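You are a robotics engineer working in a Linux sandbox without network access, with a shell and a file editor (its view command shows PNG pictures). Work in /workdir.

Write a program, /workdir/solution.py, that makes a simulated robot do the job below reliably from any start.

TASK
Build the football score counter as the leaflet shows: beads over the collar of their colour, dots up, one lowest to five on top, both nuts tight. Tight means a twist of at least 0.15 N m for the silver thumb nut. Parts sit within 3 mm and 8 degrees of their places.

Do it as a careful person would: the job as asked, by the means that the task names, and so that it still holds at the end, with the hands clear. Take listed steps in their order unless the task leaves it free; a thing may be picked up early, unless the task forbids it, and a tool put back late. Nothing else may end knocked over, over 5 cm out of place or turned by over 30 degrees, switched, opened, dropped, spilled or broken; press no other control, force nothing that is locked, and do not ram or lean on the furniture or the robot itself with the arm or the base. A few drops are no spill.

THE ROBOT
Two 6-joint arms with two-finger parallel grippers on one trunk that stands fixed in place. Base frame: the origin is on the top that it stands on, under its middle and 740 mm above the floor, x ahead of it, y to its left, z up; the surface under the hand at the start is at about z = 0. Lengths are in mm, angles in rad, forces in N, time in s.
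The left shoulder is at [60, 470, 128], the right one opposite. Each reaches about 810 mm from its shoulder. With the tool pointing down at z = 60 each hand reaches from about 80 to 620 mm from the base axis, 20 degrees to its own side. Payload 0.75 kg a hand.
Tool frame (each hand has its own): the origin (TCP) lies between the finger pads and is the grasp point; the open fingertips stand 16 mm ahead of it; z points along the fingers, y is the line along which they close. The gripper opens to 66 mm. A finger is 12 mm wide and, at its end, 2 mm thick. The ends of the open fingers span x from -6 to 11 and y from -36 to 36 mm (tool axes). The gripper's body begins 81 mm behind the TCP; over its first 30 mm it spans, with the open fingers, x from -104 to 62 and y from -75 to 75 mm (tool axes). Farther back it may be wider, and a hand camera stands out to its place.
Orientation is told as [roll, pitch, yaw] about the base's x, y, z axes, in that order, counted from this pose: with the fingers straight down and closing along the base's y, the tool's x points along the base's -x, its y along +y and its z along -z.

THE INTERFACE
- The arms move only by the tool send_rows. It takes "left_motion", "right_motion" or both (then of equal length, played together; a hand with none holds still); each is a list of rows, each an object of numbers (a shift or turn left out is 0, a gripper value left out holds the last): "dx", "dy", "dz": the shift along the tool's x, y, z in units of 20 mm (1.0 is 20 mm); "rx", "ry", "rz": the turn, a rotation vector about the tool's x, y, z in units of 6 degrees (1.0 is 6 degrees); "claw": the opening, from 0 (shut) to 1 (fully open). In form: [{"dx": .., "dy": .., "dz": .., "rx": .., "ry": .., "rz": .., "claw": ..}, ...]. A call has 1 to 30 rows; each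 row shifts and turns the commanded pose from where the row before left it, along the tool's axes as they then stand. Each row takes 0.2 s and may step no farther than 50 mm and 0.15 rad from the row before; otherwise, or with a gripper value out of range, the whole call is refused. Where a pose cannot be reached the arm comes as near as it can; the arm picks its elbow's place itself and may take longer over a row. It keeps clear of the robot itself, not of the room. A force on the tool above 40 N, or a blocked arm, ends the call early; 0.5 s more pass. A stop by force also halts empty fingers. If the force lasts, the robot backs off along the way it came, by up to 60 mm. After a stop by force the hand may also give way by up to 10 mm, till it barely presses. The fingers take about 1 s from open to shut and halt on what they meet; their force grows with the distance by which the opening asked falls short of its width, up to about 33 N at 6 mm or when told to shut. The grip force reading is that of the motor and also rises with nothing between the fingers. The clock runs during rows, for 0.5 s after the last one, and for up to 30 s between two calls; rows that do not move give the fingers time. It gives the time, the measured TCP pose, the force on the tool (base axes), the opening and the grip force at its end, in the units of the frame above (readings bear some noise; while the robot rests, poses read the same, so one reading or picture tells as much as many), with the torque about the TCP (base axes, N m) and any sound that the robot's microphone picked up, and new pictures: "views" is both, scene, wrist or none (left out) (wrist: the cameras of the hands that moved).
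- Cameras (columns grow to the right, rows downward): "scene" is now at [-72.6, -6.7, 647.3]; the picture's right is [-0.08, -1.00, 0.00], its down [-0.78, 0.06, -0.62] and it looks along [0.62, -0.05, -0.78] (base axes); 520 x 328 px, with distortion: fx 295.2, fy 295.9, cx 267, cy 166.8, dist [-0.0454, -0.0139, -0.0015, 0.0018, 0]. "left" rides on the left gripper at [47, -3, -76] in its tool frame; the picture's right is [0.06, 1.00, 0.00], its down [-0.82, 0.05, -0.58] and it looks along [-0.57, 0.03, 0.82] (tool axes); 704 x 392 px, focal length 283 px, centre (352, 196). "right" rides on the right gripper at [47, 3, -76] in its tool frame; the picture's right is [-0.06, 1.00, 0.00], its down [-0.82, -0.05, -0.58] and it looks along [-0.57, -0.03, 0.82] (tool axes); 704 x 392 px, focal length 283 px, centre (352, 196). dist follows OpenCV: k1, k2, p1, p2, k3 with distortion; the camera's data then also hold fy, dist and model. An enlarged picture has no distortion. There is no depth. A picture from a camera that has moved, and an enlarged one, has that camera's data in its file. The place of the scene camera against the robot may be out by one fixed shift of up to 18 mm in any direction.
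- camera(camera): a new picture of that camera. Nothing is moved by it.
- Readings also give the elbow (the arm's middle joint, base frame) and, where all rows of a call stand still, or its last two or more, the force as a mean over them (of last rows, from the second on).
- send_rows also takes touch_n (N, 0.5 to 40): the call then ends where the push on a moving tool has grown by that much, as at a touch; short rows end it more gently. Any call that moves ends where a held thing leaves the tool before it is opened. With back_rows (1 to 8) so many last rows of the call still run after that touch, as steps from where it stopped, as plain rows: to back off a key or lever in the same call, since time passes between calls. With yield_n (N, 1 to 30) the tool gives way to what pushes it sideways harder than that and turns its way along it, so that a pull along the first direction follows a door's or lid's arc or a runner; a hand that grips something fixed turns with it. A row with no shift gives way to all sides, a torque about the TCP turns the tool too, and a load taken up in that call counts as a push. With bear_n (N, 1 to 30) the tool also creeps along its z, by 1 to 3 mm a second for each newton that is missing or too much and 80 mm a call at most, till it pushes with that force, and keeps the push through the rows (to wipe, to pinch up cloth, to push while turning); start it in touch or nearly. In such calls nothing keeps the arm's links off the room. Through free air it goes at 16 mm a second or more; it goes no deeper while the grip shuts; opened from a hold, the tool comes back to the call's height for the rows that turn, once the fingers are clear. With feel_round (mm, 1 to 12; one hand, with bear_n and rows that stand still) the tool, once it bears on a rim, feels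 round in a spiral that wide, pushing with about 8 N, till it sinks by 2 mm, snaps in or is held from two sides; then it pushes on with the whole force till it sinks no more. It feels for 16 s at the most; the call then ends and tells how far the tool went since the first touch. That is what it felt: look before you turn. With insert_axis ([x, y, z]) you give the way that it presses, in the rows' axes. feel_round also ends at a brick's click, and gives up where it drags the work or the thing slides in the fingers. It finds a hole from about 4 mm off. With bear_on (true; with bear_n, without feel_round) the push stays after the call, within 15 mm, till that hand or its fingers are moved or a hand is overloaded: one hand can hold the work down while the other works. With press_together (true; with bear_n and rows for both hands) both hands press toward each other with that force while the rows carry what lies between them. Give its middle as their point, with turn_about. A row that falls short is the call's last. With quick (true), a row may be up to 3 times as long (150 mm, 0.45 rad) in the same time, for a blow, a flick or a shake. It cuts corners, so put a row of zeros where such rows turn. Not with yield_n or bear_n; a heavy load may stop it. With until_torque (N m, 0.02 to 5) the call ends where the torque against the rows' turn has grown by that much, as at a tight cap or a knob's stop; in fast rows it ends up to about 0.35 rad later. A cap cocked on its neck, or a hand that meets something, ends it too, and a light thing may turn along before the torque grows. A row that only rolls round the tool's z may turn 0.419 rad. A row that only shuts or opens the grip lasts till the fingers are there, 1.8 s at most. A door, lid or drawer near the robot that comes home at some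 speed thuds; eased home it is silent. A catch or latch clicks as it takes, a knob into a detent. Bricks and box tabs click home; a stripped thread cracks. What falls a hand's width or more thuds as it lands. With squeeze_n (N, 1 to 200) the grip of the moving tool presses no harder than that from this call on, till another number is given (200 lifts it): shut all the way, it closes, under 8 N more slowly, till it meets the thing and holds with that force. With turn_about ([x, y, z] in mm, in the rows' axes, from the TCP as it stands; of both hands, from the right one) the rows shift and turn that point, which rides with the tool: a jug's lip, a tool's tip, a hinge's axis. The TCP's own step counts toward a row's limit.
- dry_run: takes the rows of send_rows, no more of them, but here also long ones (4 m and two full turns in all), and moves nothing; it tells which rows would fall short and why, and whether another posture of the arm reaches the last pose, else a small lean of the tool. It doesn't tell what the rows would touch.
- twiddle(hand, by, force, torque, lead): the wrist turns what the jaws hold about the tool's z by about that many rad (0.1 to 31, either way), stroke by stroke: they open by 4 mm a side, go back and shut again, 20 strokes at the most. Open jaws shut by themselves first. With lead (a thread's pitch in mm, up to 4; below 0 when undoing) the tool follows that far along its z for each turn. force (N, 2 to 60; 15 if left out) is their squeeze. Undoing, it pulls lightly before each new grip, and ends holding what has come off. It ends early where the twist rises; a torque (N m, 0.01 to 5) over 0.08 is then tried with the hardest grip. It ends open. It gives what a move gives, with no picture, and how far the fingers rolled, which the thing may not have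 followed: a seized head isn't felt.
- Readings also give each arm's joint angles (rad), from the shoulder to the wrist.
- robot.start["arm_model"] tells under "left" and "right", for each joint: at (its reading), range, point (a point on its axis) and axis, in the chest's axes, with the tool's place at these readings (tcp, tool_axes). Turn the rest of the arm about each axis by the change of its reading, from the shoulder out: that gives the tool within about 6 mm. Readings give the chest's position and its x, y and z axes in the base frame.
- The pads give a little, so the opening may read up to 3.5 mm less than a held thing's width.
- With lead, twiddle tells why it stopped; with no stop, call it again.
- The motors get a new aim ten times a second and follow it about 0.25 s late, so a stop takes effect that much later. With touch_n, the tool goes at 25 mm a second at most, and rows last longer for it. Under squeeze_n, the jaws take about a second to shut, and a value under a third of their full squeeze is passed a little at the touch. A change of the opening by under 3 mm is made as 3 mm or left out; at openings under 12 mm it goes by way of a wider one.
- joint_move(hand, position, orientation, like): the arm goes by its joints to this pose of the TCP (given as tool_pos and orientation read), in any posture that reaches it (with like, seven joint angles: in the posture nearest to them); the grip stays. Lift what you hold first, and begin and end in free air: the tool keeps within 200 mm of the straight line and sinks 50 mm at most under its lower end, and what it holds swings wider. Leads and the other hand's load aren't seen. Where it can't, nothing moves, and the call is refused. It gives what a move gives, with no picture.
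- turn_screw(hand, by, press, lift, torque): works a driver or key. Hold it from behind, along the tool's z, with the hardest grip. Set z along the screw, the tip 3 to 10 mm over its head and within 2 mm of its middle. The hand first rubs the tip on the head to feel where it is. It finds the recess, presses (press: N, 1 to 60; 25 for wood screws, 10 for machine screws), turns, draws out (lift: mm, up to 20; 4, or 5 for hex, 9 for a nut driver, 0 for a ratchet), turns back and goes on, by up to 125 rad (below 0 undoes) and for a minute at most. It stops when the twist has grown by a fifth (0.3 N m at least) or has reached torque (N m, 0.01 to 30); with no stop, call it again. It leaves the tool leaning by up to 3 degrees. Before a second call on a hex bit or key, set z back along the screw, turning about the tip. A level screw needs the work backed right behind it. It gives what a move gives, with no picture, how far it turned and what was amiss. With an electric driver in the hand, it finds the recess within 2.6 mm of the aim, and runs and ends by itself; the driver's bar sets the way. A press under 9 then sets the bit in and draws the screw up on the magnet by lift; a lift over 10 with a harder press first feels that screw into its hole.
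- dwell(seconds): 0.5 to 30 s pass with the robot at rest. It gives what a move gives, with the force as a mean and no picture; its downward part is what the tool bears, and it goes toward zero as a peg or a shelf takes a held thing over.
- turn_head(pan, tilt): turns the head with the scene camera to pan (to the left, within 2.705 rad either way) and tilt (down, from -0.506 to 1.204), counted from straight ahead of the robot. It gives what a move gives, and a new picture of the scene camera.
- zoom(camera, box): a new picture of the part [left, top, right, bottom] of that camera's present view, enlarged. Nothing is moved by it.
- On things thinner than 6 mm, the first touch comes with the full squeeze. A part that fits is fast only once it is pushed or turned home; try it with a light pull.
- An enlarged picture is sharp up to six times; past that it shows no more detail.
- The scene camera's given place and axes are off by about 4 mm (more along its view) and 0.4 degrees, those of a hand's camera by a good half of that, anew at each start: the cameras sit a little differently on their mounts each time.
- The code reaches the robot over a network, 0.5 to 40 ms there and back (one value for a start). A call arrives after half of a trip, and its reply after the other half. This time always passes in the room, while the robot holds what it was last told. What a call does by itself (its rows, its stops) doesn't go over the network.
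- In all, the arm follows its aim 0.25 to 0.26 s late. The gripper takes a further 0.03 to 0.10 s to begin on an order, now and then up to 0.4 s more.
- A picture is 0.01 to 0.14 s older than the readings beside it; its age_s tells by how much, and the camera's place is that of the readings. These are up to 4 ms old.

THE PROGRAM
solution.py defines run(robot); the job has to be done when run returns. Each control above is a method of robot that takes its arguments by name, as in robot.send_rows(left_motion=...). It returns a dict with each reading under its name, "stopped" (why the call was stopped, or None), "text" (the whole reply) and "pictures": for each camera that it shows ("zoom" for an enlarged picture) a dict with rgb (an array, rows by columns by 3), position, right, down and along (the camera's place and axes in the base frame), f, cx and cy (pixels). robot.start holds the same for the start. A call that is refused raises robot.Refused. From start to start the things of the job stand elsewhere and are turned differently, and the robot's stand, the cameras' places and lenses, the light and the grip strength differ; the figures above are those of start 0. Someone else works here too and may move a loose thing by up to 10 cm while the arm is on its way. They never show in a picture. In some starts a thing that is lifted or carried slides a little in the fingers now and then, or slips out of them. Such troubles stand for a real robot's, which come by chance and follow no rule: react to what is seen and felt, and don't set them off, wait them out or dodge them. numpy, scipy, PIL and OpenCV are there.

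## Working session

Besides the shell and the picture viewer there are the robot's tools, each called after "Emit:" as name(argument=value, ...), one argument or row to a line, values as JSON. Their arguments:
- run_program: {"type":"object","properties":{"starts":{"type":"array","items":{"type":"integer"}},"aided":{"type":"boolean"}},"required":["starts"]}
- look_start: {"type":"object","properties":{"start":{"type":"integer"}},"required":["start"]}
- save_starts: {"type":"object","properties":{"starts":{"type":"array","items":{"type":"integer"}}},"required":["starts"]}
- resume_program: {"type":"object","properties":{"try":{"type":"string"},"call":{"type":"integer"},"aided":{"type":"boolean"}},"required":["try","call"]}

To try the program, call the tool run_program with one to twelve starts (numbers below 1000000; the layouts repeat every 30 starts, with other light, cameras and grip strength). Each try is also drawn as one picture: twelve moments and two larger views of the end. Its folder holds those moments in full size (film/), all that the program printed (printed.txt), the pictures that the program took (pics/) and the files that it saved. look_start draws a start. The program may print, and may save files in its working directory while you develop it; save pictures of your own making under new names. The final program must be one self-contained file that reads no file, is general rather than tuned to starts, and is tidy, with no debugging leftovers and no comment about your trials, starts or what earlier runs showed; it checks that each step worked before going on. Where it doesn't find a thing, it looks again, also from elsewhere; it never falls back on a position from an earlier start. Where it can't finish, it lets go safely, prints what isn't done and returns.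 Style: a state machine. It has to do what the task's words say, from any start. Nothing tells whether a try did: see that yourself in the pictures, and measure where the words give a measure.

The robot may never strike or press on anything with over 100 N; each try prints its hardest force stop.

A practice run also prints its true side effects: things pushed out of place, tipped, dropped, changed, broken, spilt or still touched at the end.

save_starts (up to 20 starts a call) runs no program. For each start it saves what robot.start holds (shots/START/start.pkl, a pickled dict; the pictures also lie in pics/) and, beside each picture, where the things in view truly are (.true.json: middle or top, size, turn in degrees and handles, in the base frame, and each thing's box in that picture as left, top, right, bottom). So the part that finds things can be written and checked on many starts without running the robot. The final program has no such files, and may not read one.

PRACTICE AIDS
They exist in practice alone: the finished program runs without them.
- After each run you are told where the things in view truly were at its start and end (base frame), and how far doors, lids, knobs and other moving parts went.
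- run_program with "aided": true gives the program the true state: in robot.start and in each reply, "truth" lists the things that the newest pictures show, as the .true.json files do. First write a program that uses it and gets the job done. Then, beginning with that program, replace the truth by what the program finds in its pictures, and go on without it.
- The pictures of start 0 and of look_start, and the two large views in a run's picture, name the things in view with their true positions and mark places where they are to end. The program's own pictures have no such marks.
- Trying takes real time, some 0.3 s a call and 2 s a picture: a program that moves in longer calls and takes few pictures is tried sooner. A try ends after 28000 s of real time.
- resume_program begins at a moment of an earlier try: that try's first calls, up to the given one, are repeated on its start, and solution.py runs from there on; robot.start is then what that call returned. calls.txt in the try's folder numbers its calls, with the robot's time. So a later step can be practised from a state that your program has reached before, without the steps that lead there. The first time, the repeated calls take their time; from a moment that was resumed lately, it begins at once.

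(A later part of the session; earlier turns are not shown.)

View /workdir/tmp/m.png

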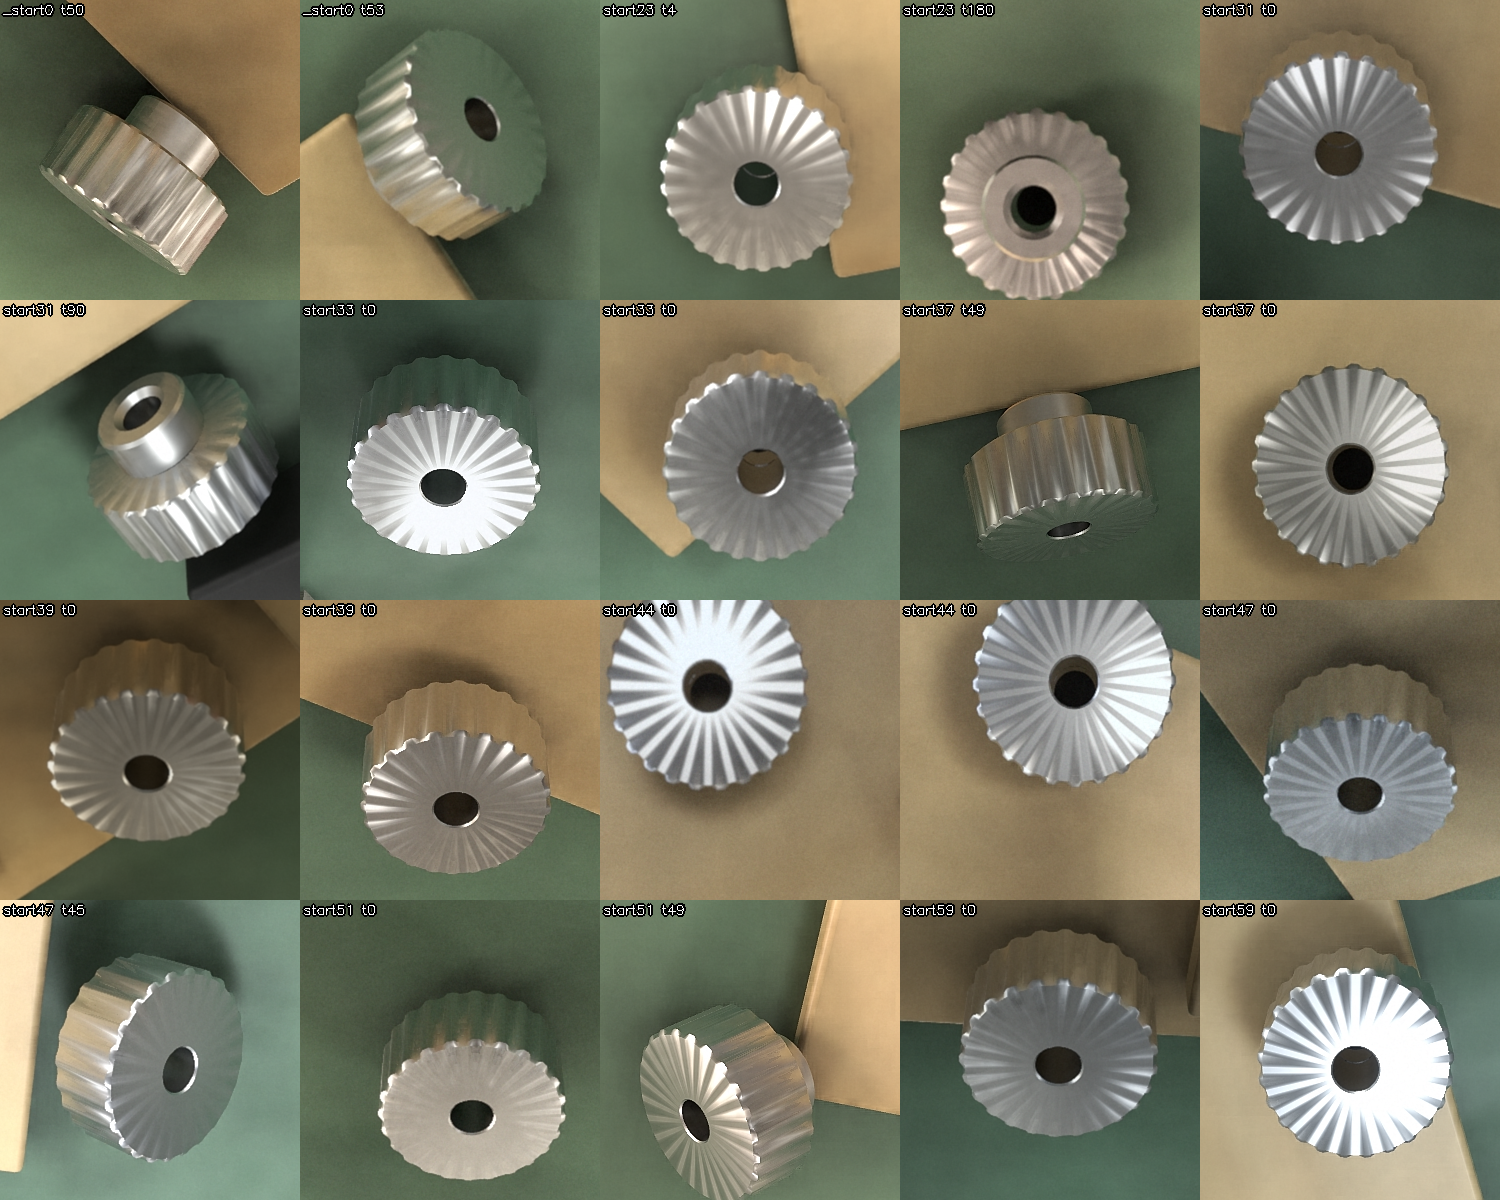

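```bash
cd /workdir && ls && wc -l src/*.py dev/*.py && cat build.py
```

```text
build.py
dev
pics
runs
shots
solution.py
src
start0
tmp
   85 src/a_geometry.py
  248 src/b_edges.py
   47 src/c_shapes.py
  294 src/d_arm.py
  141 src/e_room.py
  114 src/f_foot.py
   45 dev/common.py
   11 dev/data.py
   25 dev/exp1.py
   27 dev/exp2.py
   14 dev/exp3.py
   71 dev/kin.py
   25 dev/load.py
 1147 total
"""usage: build.py [dev script ...]; with none, the final program (DEV lines stripped)"""
import glob,sys,re
text=''.join(open(f).read().rstrip('\n')+'\n\n' for f in sorted(glob.glob('/workdir/src/*.py'))).rstrip('\n')+'\n'
if len(sys.argv)>1:
    for f in sys.argv[1:]: text+='\n\n'+open(f).read()
else:
    text=''.join(l for l in text.splitlines(True) if not l.rstrip().endswith('# DEV'))
compile(text,'solution.py','exec')
open('/workdir/solution.py','w').write(text); print(text.count('\n'),'lines')
```

```bash
cd /workdir && cat src/a_geometry.py src/b_edges.py src/c_shapes.py
```

```text
import functools
import itertools

import cv2
import numpy as np
from scipy import ndimage
from scipy.optimize import least_squares
from scipy.spatial.transform import Rotation

cv2.setNumThreads(1)

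# ---------------------------------------------------------------- geometry

X_AXIS, Y_AXIS, UP = np.eye(3)
TOOL_DOWN = np.diag([-1.0, 1.0, -1.0])
RAD = np.pi / 180


def norm(v):
    return float(np.linalg.norm(v))


def unit(v):
    v = np.asarray(v, float)
    return v / np.maximum(np.linalg.norm(v, axis=-1, keepdims=True), 1e-12)


def rot(vector):
    return cv2.Rodrigues(np.asarray(vector, float).reshape(3))[0]


def rotvec(matrix):
    return Rotation.from_matrix(matrix).as_rotvec()


def pose(rotation=None, position=(0, 0, 0)):
    m = np.eye(4)
    if rotation is not None:
        m[:3, :3] = rotation
    m[:3, 3] = position
    return m


def inv(m):
    return pose(m[:3, :3].T, -m[:3, :3].T @ m[:3, 3])


def apply(m, points):
    return np.asarray(points, float) @ m[:3, :3].T + m[:3, 3]


def shifted(m, by):
    return pose(m[:3, :3], m[:3, 3] + by)


def nudged(m, step):
    """The pose shifted by step[:3] and turned by step[3:] about its own origin (outer axes)."""
    return pose(rot(step[3:]) @ m[:3, :3], m[:3, 3] + step[:3])


def gap(a, b):
    """The step that nudges pose a onto pose b."""
    return np.r_[b[:3, 3] - a[:3, 3], rotvec(b[:3, :3] @ a[:3, :3].T)]


def angle(a, b):
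    return float(np.arccos(np.clip(unit(a) @ unit(b), -1, 1)))


def swing(a, b):
    """The smallest rotation that takes direction a to direction b."""
    axis = np.cross(a, b)
    if norm(axis) < 1e-9:
        axis = np.cross(a, [0.6, 0.8, 0.0])
    return rot(unit(axis) * angle(a, b))


def heading(yaw):
    return np.array([np.cos(yaw), np.sin(yaw), 0.0])


def around(count):
    """Level unit vectors, evenly spread."""
    a = (np.arange(count) + 0.5) * 2 * np.pi / count
    return np.stack([np.cos(a), np.sin(a), 0 * a], 1)

# ---------------------------------------------------------------- pictures and edge fitting

# The change of Lab colour that an edge shows from inside to outside; zeros stand for any change.
ANY, RED, BLUE, LIGHTER, DARKER = range(5)
EDGE_COLOUR = np.array([[0, 0, 0], [0, -1.6, 0], [0, -0.4, 1.5], [1, 0, 0], [-1, 0, 0]], np.float32)
CHROMA_WEIGHT = np.array([1, 1.7, 1.7], np.float32)


class Picture:
    """A pinhole picture; `pose` is the camera's place (right, down, along) in the base frame."""

    def __init__(self, shot):
        rgb = np.ascontiguousarray(shot["rgb"])
        self.f, self.centre = float(shot["f"]), np.array([shot["cx"], shot["cy"]], float) - 0.5
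        if shot.get("dist") is not None:
            lens = np.array([[self.f, 0, self.centre[0]], [0, shot["fy"], self.centre[1]], [0, 0, 1]])
            plain = lens.copy()
            plain[1, 1] = self.f
            rgb = cv2.undistort(rgb, lens, np.asarray(shot["dist"], float), None, plain)
        self.rgb = rgb
        self.lab = cv2.cvtColor(rgb.astype(np.float32) / 255, cv2.COLOR_RGB2Lab)
        self.size = np.array(rgb.shape[1::-1])
        axes = np.stack([shot["right"], shot["down"], shot["along"]], 1)
        self.pose = pose(Rotation.from_matrix(axes).as_matrix(), shot["position"])
        self.hidden = np.zeros(rgb.shape[:2], np.uint8)
        self._grain = {}

    def pixels(self, points):
        """Pixels of points given in the camera's frame."""
        return self.f * points[..., :2] / np.maximum(points[..., 2:], 1.0) + self.centre

    def project(self, points):
        return self.pixels(apply(inv(self.pose), points))

    def ray(self, pixel):
        flat = (np.asarray(pixel, float) - self.centre) / self.f
        return unit(np.concatenate([flat, np.ones(flat.shape[:-1] + (1,))], -1)) @ self.pose[:3, :3].T

    def at_height(self, pixel, z):
        ray = self.ray(pixel)
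        return self.pose[:3, 3] + ray * (z - self.pose[2, 3]) / np.minimum(ray[..., 2:], -1e-3)

    def shows(self, pixels, margin=2):
        inside = np.all((pixels >= margin) & (pixels <= self.size - 1 - margin), -1)
        index = np.clip(np.rint(pixels), 0, self.size - 1).astype(int)
        return inside & (self.hidden[index[..., 1], index[..., 0]] == 0)

    def hide(self, points, grow=0):
        """Marks the hull of these points (camera frame) as covered."""
        points = points[points[:, 2] > 5]
        if len(points) > 2:
            hull = cv2.convexHull(np.clip(self.pixels(points), -2e4, 2e4).astype(np.int32))
            cv2.fillConvexPoly(self.hidden, hull, 1)
            if grow >= 1:
                cv2.polylines(self.hidden, [hull], True, 1, int(2 * grow))

    def grain(self, blur):
        """Two channels that hold strength and doubled direction of the edges, smoothed by `blur`."""
        if "sharp" not in self._grain:
            smooth = cv2.GaussianBlur(self.lab * CHROMA_WEIGHT, (0, 0), 1.0)
            dx, dy = (cv2.Sobel(smooth, cv2.CV_32F, k, 1 - k, scale=0.125) for k in (1, 0))
            xx, yy, xy = (dx * dx).sum(2), (dy * dy).sum(2), (dx * dy).sum(2)
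            self._grain["sharp"] = np.dstack([xx - yy, 2 * xy]) / (xx + yy + 2.0 ** 2)[..., None]
        if blur not in self._grain:
            free = self._grain["sharp"] * (self.hidden == 0)[..., None]
            self._grain[blur] = cv2.GaussianBlur(free, (0, 0), blur) * np.float32(np.hypot(1, blur / 1.6))
        return self._grain[blur]

    def sample(self, pixels, image=None):
        """Colours at a 2-d array of pixels."""
        return cv2.remap(self.lab if image is None else image, pixels.astype(np.float32), None,
                         cv2.INTER_LINEAR, borderMode=cv2.BORDER_REPLICATE)


class Edges:
    """Points on the edges of a shape, with tangents, outward directions, kinds and group names."""

    def __init__(self):
        self.parts = []

    def add(self, points, tangents, outward, kind, group, keep=None):
        rows = np.concatenate(np.broadcast_arrays(points, tangents, outward), 1)
        rows = rows if keep is None else rows[keep]
        self.parts.append((rows, kind, group))

    def circle(self, centre, radius, count, kind, group, keep=None):
        """A level circle; keep(outward, points) picks the part that is in sight."""
        out = around(count)
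        points = np.asarray(centre) + radius * out
        self.add(points, np.cross(UP, out), out, kind, group, None if keep is None else keep(out, points))

    def line(self, a, b, outward, count, kind, group):
        share = (np.arange(count)[:, None] + 0.5) / count
        self.add(a + (b - a) * share, unit(b - a), outward, kind, group)

    def flanks(self, eye, centre, radius, low, high, count, kind, group):
        """The two outlines of an upright cylinder."""
        to_eye = (eye - centre) * [1, 1, 0]
        cos = radius / max(norm(to_eye), 1e-6)
        if cos < 0.8:
            for side in (-1, 1):
                out = cos * unit(to_eye) + side * np.sqrt(1 - cos * cos) * np.cross(UP, unit(to_eye))
                foot = np.asarray(centre) * [1, 1, 0] + radius * out
                self.line(foot + low * UP, foot + high * UP, out, count, kind, group)

    def done(self, keep=None):
        rows = np.concatenate([p[0] for p in self.parts])
        self.kind = np.concatenate([np.full(len(p[0]), p[1]) for p in self.parts])
        self.group = np.concatenate([np.full(len(p[0]), p[2]) for p in self.parts])
        if keep is not None:
            mask = keep(rows[:, :3], self.group)
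            rows, self.kind, self.group = rows[mask], self.kind[mask], self.group[mask]
        self.points, self.tangents, self.outward = rows[:, :3], rows[:, 3:6], rows[:, 6:]
        return self


def behind_cylinder(eye, points, centre, radius, low, high):
    """Which points an upright cylinder hides from the eye."""
    way = eye - points
    rise = np.where(np.abs(way[:, 2]) < 1e-6, 1e-6, way[:, 2])
    first, last = np.sort(np.stack([low - points[:, 2], high - points[:, 2]]) / rise, 0).clip(0, 1)
    offset = (np.asarray(centre) - points)[:, :2]
    nearest = np.clip((offset * way[:, :2]).sum(1) / ((way[:, :2] ** 2).sum(1) + 1e-9), first, last)
    return (last > first) & (np.linalg.norm(way[:, :2] * nearest[:, None] - offset, axis=1) < radius)


def edge_normals(picture, seen, edges):
    """Pixels and outward normals of edges whose shape stands at `seen` in the camera's frame."""
    points = apply(seen, edges.points)
    pixels = picture.pixels(points)
    along = unit(picture.pixels(points + 0.1 * edges.tangents @ seen[:3, :3].T) - pixels)
    normals = np.stack([along[:, 1], -along[:, 0]], 1)
    out = picture.pixels(points + 0.1 * edges.outward @ seen[:3, :3].T) - pixels
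    return pixels, normals * np.where((normals * out).sum(1) < 0, -1, 1)[:, None]


def edge_profiles(picture, pixels, normals, kinds, reach):
    """The strength of the wanted colour change along each normal, and the offsets in pixels."""
    step = 0.5 if reach <= 6 else 1.0
    offsets = np.arange(-np.ceil(reach) - 4, np.ceil(reach) + 4.01, step)
    line = pixels[:, None] + offsets[None, :, None] * normals[:, None]
    aside = normals[:, None, ::-1] * [1, -1]
    colours = sum(picture.sample(line + shift * aside) for shift in (-1.5, -0.5, 0.5, 1.5)) / 4
    change = ndimage.gaussian_filter1d(colours, 1.0 / step, axis=1, order=1) / step
    strength = np.where((kinds == ANY)[:, None], np.linalg.norm(change * CHROMA_WEIGHT, axis=2),
                        np.einsum("nsc,nc->ns", change, EDGE_COLOUR[kinds]))
    keep = np.abs(offsets) <= reach + 1
    return (strength * picture.shows(line))[:, keep].clip(0), offsets[keep]


def edge_candidates(strength, offsets, most=4):
    """Offsets and weights (0 to 1) of the strongest peaks of each profile."""
    left, mid, right = strength[:, :-2], strength[:, 1:-1], strength[:, 2:]
    height = np.where((mid > left) & (mid >= right) & (left > 0) & (right > 0), mid, 0)
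    best = np.argsort(-height, axis=1)[:, :most]
    left, mid, right, height = (np.take_along_axis(a, best, 1) for a in (left, mid, right, height))
    fine = 0.5 * (left - right) / np.minimum(left - 2 * mid + right, -1e-6)
    where = offsets[1:-1][best] + fine.clip(-0.5, 0.5) * (offsets[1] - offsets[0])
    power = np.maximum(height - 0.7, 0) ** 2
    return where, power / (power + 2.0 ** 2) * (0.5 + 0.5 * height / (height[:, :1] + 1e-6))


def score_poses(picture, edges, poses, blur):
    """How well each of these poses (base frame) lays the edges onto edges of the picture."""
    seen = (inv(picture.pose) @ np.asarray(poses)).astype(np.float32)
    turn = seen[:, :3, :3].transpose(0, 2, 1)
    points = edges.points.astype(np.float32) @ turn + seen[:, None, :3, 3]
    pixels = picture.pixels(points)
    tangents = edges.tangents.astype(np.float32) @ turn
    u, v = np.moveaxis(tangents[..., :2] * points[..., 2:] - points[..., :2] * tangents[..., 2:], -1, 0)
    grain = picture.sample(pixels, picture.grain(blur))
    match = (grain[..., 0] * (v * v - u * u) - grain[..., 1] * 2 * u * v) / (u * u + v * v + 1e-9)
    return (match * picture.shows(pixels)).mean(1)


def spread_poses(centre, covariance, picture, points, pitch, sigmas=3.0, most=3000):
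    """A grid of poses round `centre`, so fine that the points' pixels move by about `pitch`."""
    root = np.linalg.cholesky(covariance)
    base = picture.project(apply(centre, points))
    moves = np.stack([(picture.project(apply(nudged(centre, 0.01 * step), points)) - base).ravel() * 100
                      for step in root.T], 1) / np.sqrt(len(points))
    _, sizes, ways = np.linalg.svd(moves, full_matrices=False)
    while True:
        counts = np.floor(sigmas * sizes / pitch + 0.5).astype(int)
        if np.prod(2 * counts + 1.0) <= 2 * most:
            break
        pitch *= 1.15
    grid = np.array(list(itertools.product(*[np.arange(-n, n + 1) * pitch / max(s, 1e-9)
                                             for n, s in zip(counts, sizes)])))
    grid = grid[np.linalg.norm(grid, axis=1) <= sigmas]
    steps = grid @ ways @ root.T
    poses = np.tile(np.eye(4), (len(steps), 1, 1))
    poses[:, :3, :3] = Rotation.from_rotvec(steps[:, 3:]).as_matrix() @ centre[:3, :3]
    poses[:, :3, 3] = centre[:3, 3] + steps[:, :3]
    return poses, np.linalg.norm(grid, axis=1), pitch


class Fit:
    """A shape's pose as fitted to a picture, with the share of each edge group that was found."""

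    def __init__(self, where, information, edges, support):
        self.pose, self.information = where, information
        self.edges, self.support = edges, support

    def found(self, *groups):
        """(mean support, number of points in sight) of these groups, or of all."""
        mask = np.isfinite(self.support)
        if groups:
            mask &= np.isin(self.edges.group, groups)
        return (float(self.support[mask].mean()) if mask.any() else 0.0), int(mask.sum())


def fit_shape(picture, shape, guess, leeway, reaches, begin=None):
    """Refines the pose `guess` (base frame) of shape(eye) -> Edges in a picture.

    leeway is the spread of the guess: six sigmas (mm, rad) or a covariance.
    reaches lists how far edges are sought in each round, in pixels."""
    leeway = np.asarray(leeway, float)
    prior = np.diag(leeway ** -2) if leeway.ndim == 1 else np.linalg.inv(leeway)
    to_camera, where = inv(picture.pose), guess if begin is None else begin
    for reach in reaches:
        edges = shape(apply(inv(where), picture.pose[:3, 3]))
        pixels, normals = edge_normals(picture, to_camera @ where, edges)
        use = picture.shows(pixels, 3)
        support = np.full(len(use), np.nan)
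        if use.sum() < 8:
            return Fit(where, prior, edges, support)
        pixels, normals, points = pixels[use], normals[use], edges.points[use]
        offsets, weights = edge_candidates(*edge_profiles(picture, pixels, normals, edges.kind[use], reach))
        for width in np.geomspace(0.6 * reach, max(0.2 * reach, 0.6), 5):
            arms = points @ where[:3, :3].T
            seen = apply(to_camera, arms + where[:3, 3])
            misses = offsets - ((picture.pixels(seen) - pixels) * normals).sum(1, keepdims=True)
            shares = weights * np.exp(-0.5 * (misses / width) ** 2)
            trust = shares.sum(1) / (shares.sum(1) + 0.15)
            miss = (shares * misses).sum(1) / (shares.sum(1) + 1e-9)
            depth = np.maximum(seen[:, 2:], 1.0)
            slope = picture.f / depth * np.c_[normals, -(normals * seen[:, :2] / depth).sum(1)]
            slope = slope @ to_camera[:3, :3]
            jacobian = np.c_[slope, np.cross(arms, slope)]
            weighted = jacobian.T * trust / (2.0 * width) ** 2
            information = weighted @ jacobian + prior
            where = nudged(where, np.linalg.solve(information, weighted @ miss + prior @ gap(where, guess)))
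        support[use] = (weights * np.exp(-0.5 * (misses / 1.2) ** 2)).max(1)
    fit = Fit(where, information, edges, support)
    fit.raw = (use, pixels + normals * ((shares * offsets).sum(1) / (shares.sum(1) + 1e-9))[:, None], normals, trust)  # DEV
    return fit

# ---------------------------------------------------------------- the shapes of the parts

# The foot's frame lies on the table under its middle; x points from the red rod to the blue one.
FOOT_HALF, FOOT_HEIGHT = np.array([60.0, 41.0]), 19.7
COLLAR_RADIUS, COLLAR_TOP = 22.17, 23.5
RODS = {"red": np.array([-32.0, 0, 0]), "blue": np.array([32.0, 0, 0])}
ROD_RADIUS, SHOULDER, THREAD_RADIUS, ROD_TOP = 4.96, 164.4, 3.0, 187.0
BEAD_RADIUS, BEAD_HEIGHT = 16.0, 18.0
BAR_HALF = np.array([60.0, 18.0, 7.0])
NUT_RADIUS, NUT_HEIGHT = 14.0, 19.0


def foot_shape(eye, stacks=(0, 0), barred=False, tips=True):
    """Edges of the foot with so many beads on its red and its blue rod, and with or without the bar."""
    edges = Edges()
    for axis, side in itertools.product((0, 1), (-1, 1)):
        out, along = side * np.eye(3)[axis], np.eye(3)[1 - axis] * (FOOT_HALF[1 - axis] - 4)
        beyond = eye @ out - FOOT_HALF[axis]
        if beyond < 0 or beyond > 0.5 * eye[2]:
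            middle = out * FOOT_HALF[axis] + UP * (FOOT_HEIGHT - 0.2 if beyond < 0 else 2.35)
            edges.line(middle - along, middle + along, out, int(FOOT_HALF[1 - axis] / 2), ANY, "box")
    piles = [COLLAR_TOP + count * BEAD_HEIGHT for count in stacks]
    for rod, kind, pile in zip(RODS.values(), (RED, BLUE), piles):
        edges.circle(rod + UP * COLLAR_TOP, COLLAR_RADIUS, 48, kind, "collar")
        if tips:
            bare = SHOULDER + 2 * BAR_HALF[2] * barred
            edges.flanks(eye, rod, ROD_RADIUS, max(60, pile + 4), SHOULDER - 2, 24, ANY, "rod")
            edges.flanks(eye, rod, THREAD_RADIUS, bare + 1.5, ROD_TOP - 2, 8 if barred else 12, ANY, "tip")
            edges.circle(rod + UP * SHOULDER, ROD_RADIUS, 24, ANY, "shoulder")
            edges.circle(rod + UP * (ROD_TOP - 1.29), 2.9, 20, ANY, "tip", lambda out, _: out @ (eye - rod) < 0)
            edges.circle(rod + UP * ROD_TOP, 1.98, 16, ANY, "tip")

    def in_sight(points, groups):
        seen = np.ones(len(points), bool)
        for rod, count, pile in zip(RODS.values(), stacks, piles):
            own = np.linalg.norm((points - rod)[:, :2], axis=1) < 5.5
            seen &= own | ~behind_cylinder(eye, points, rod, ROD_RADIUS + 1, 0, ROD_TOP)
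            seen &= (groups != "shoulder") | ~behind_cylinder(eye, points, rod, 3.3, SHOULDER, ROD_TOP)
            if count:
                seen &= ~behind_cylinder(eye, points, rod, BEAD_RADIUS + 1.5, COLLAR_TOP, pile)
        for level in SHOULDER + BAR_HALF[2] * np.arange(3) if barred else ():
            crossing = points + (eye - points) * (level - points[:, 2:]) / (eye[2] - points[:, 2:])
            seen &= (points[:, 2] > level) | np.any(np.abs(crossing[:, :2]) > BAR_HALF[:2] + 2, 1)
        return seen

    return edges.done(in_sight)
```

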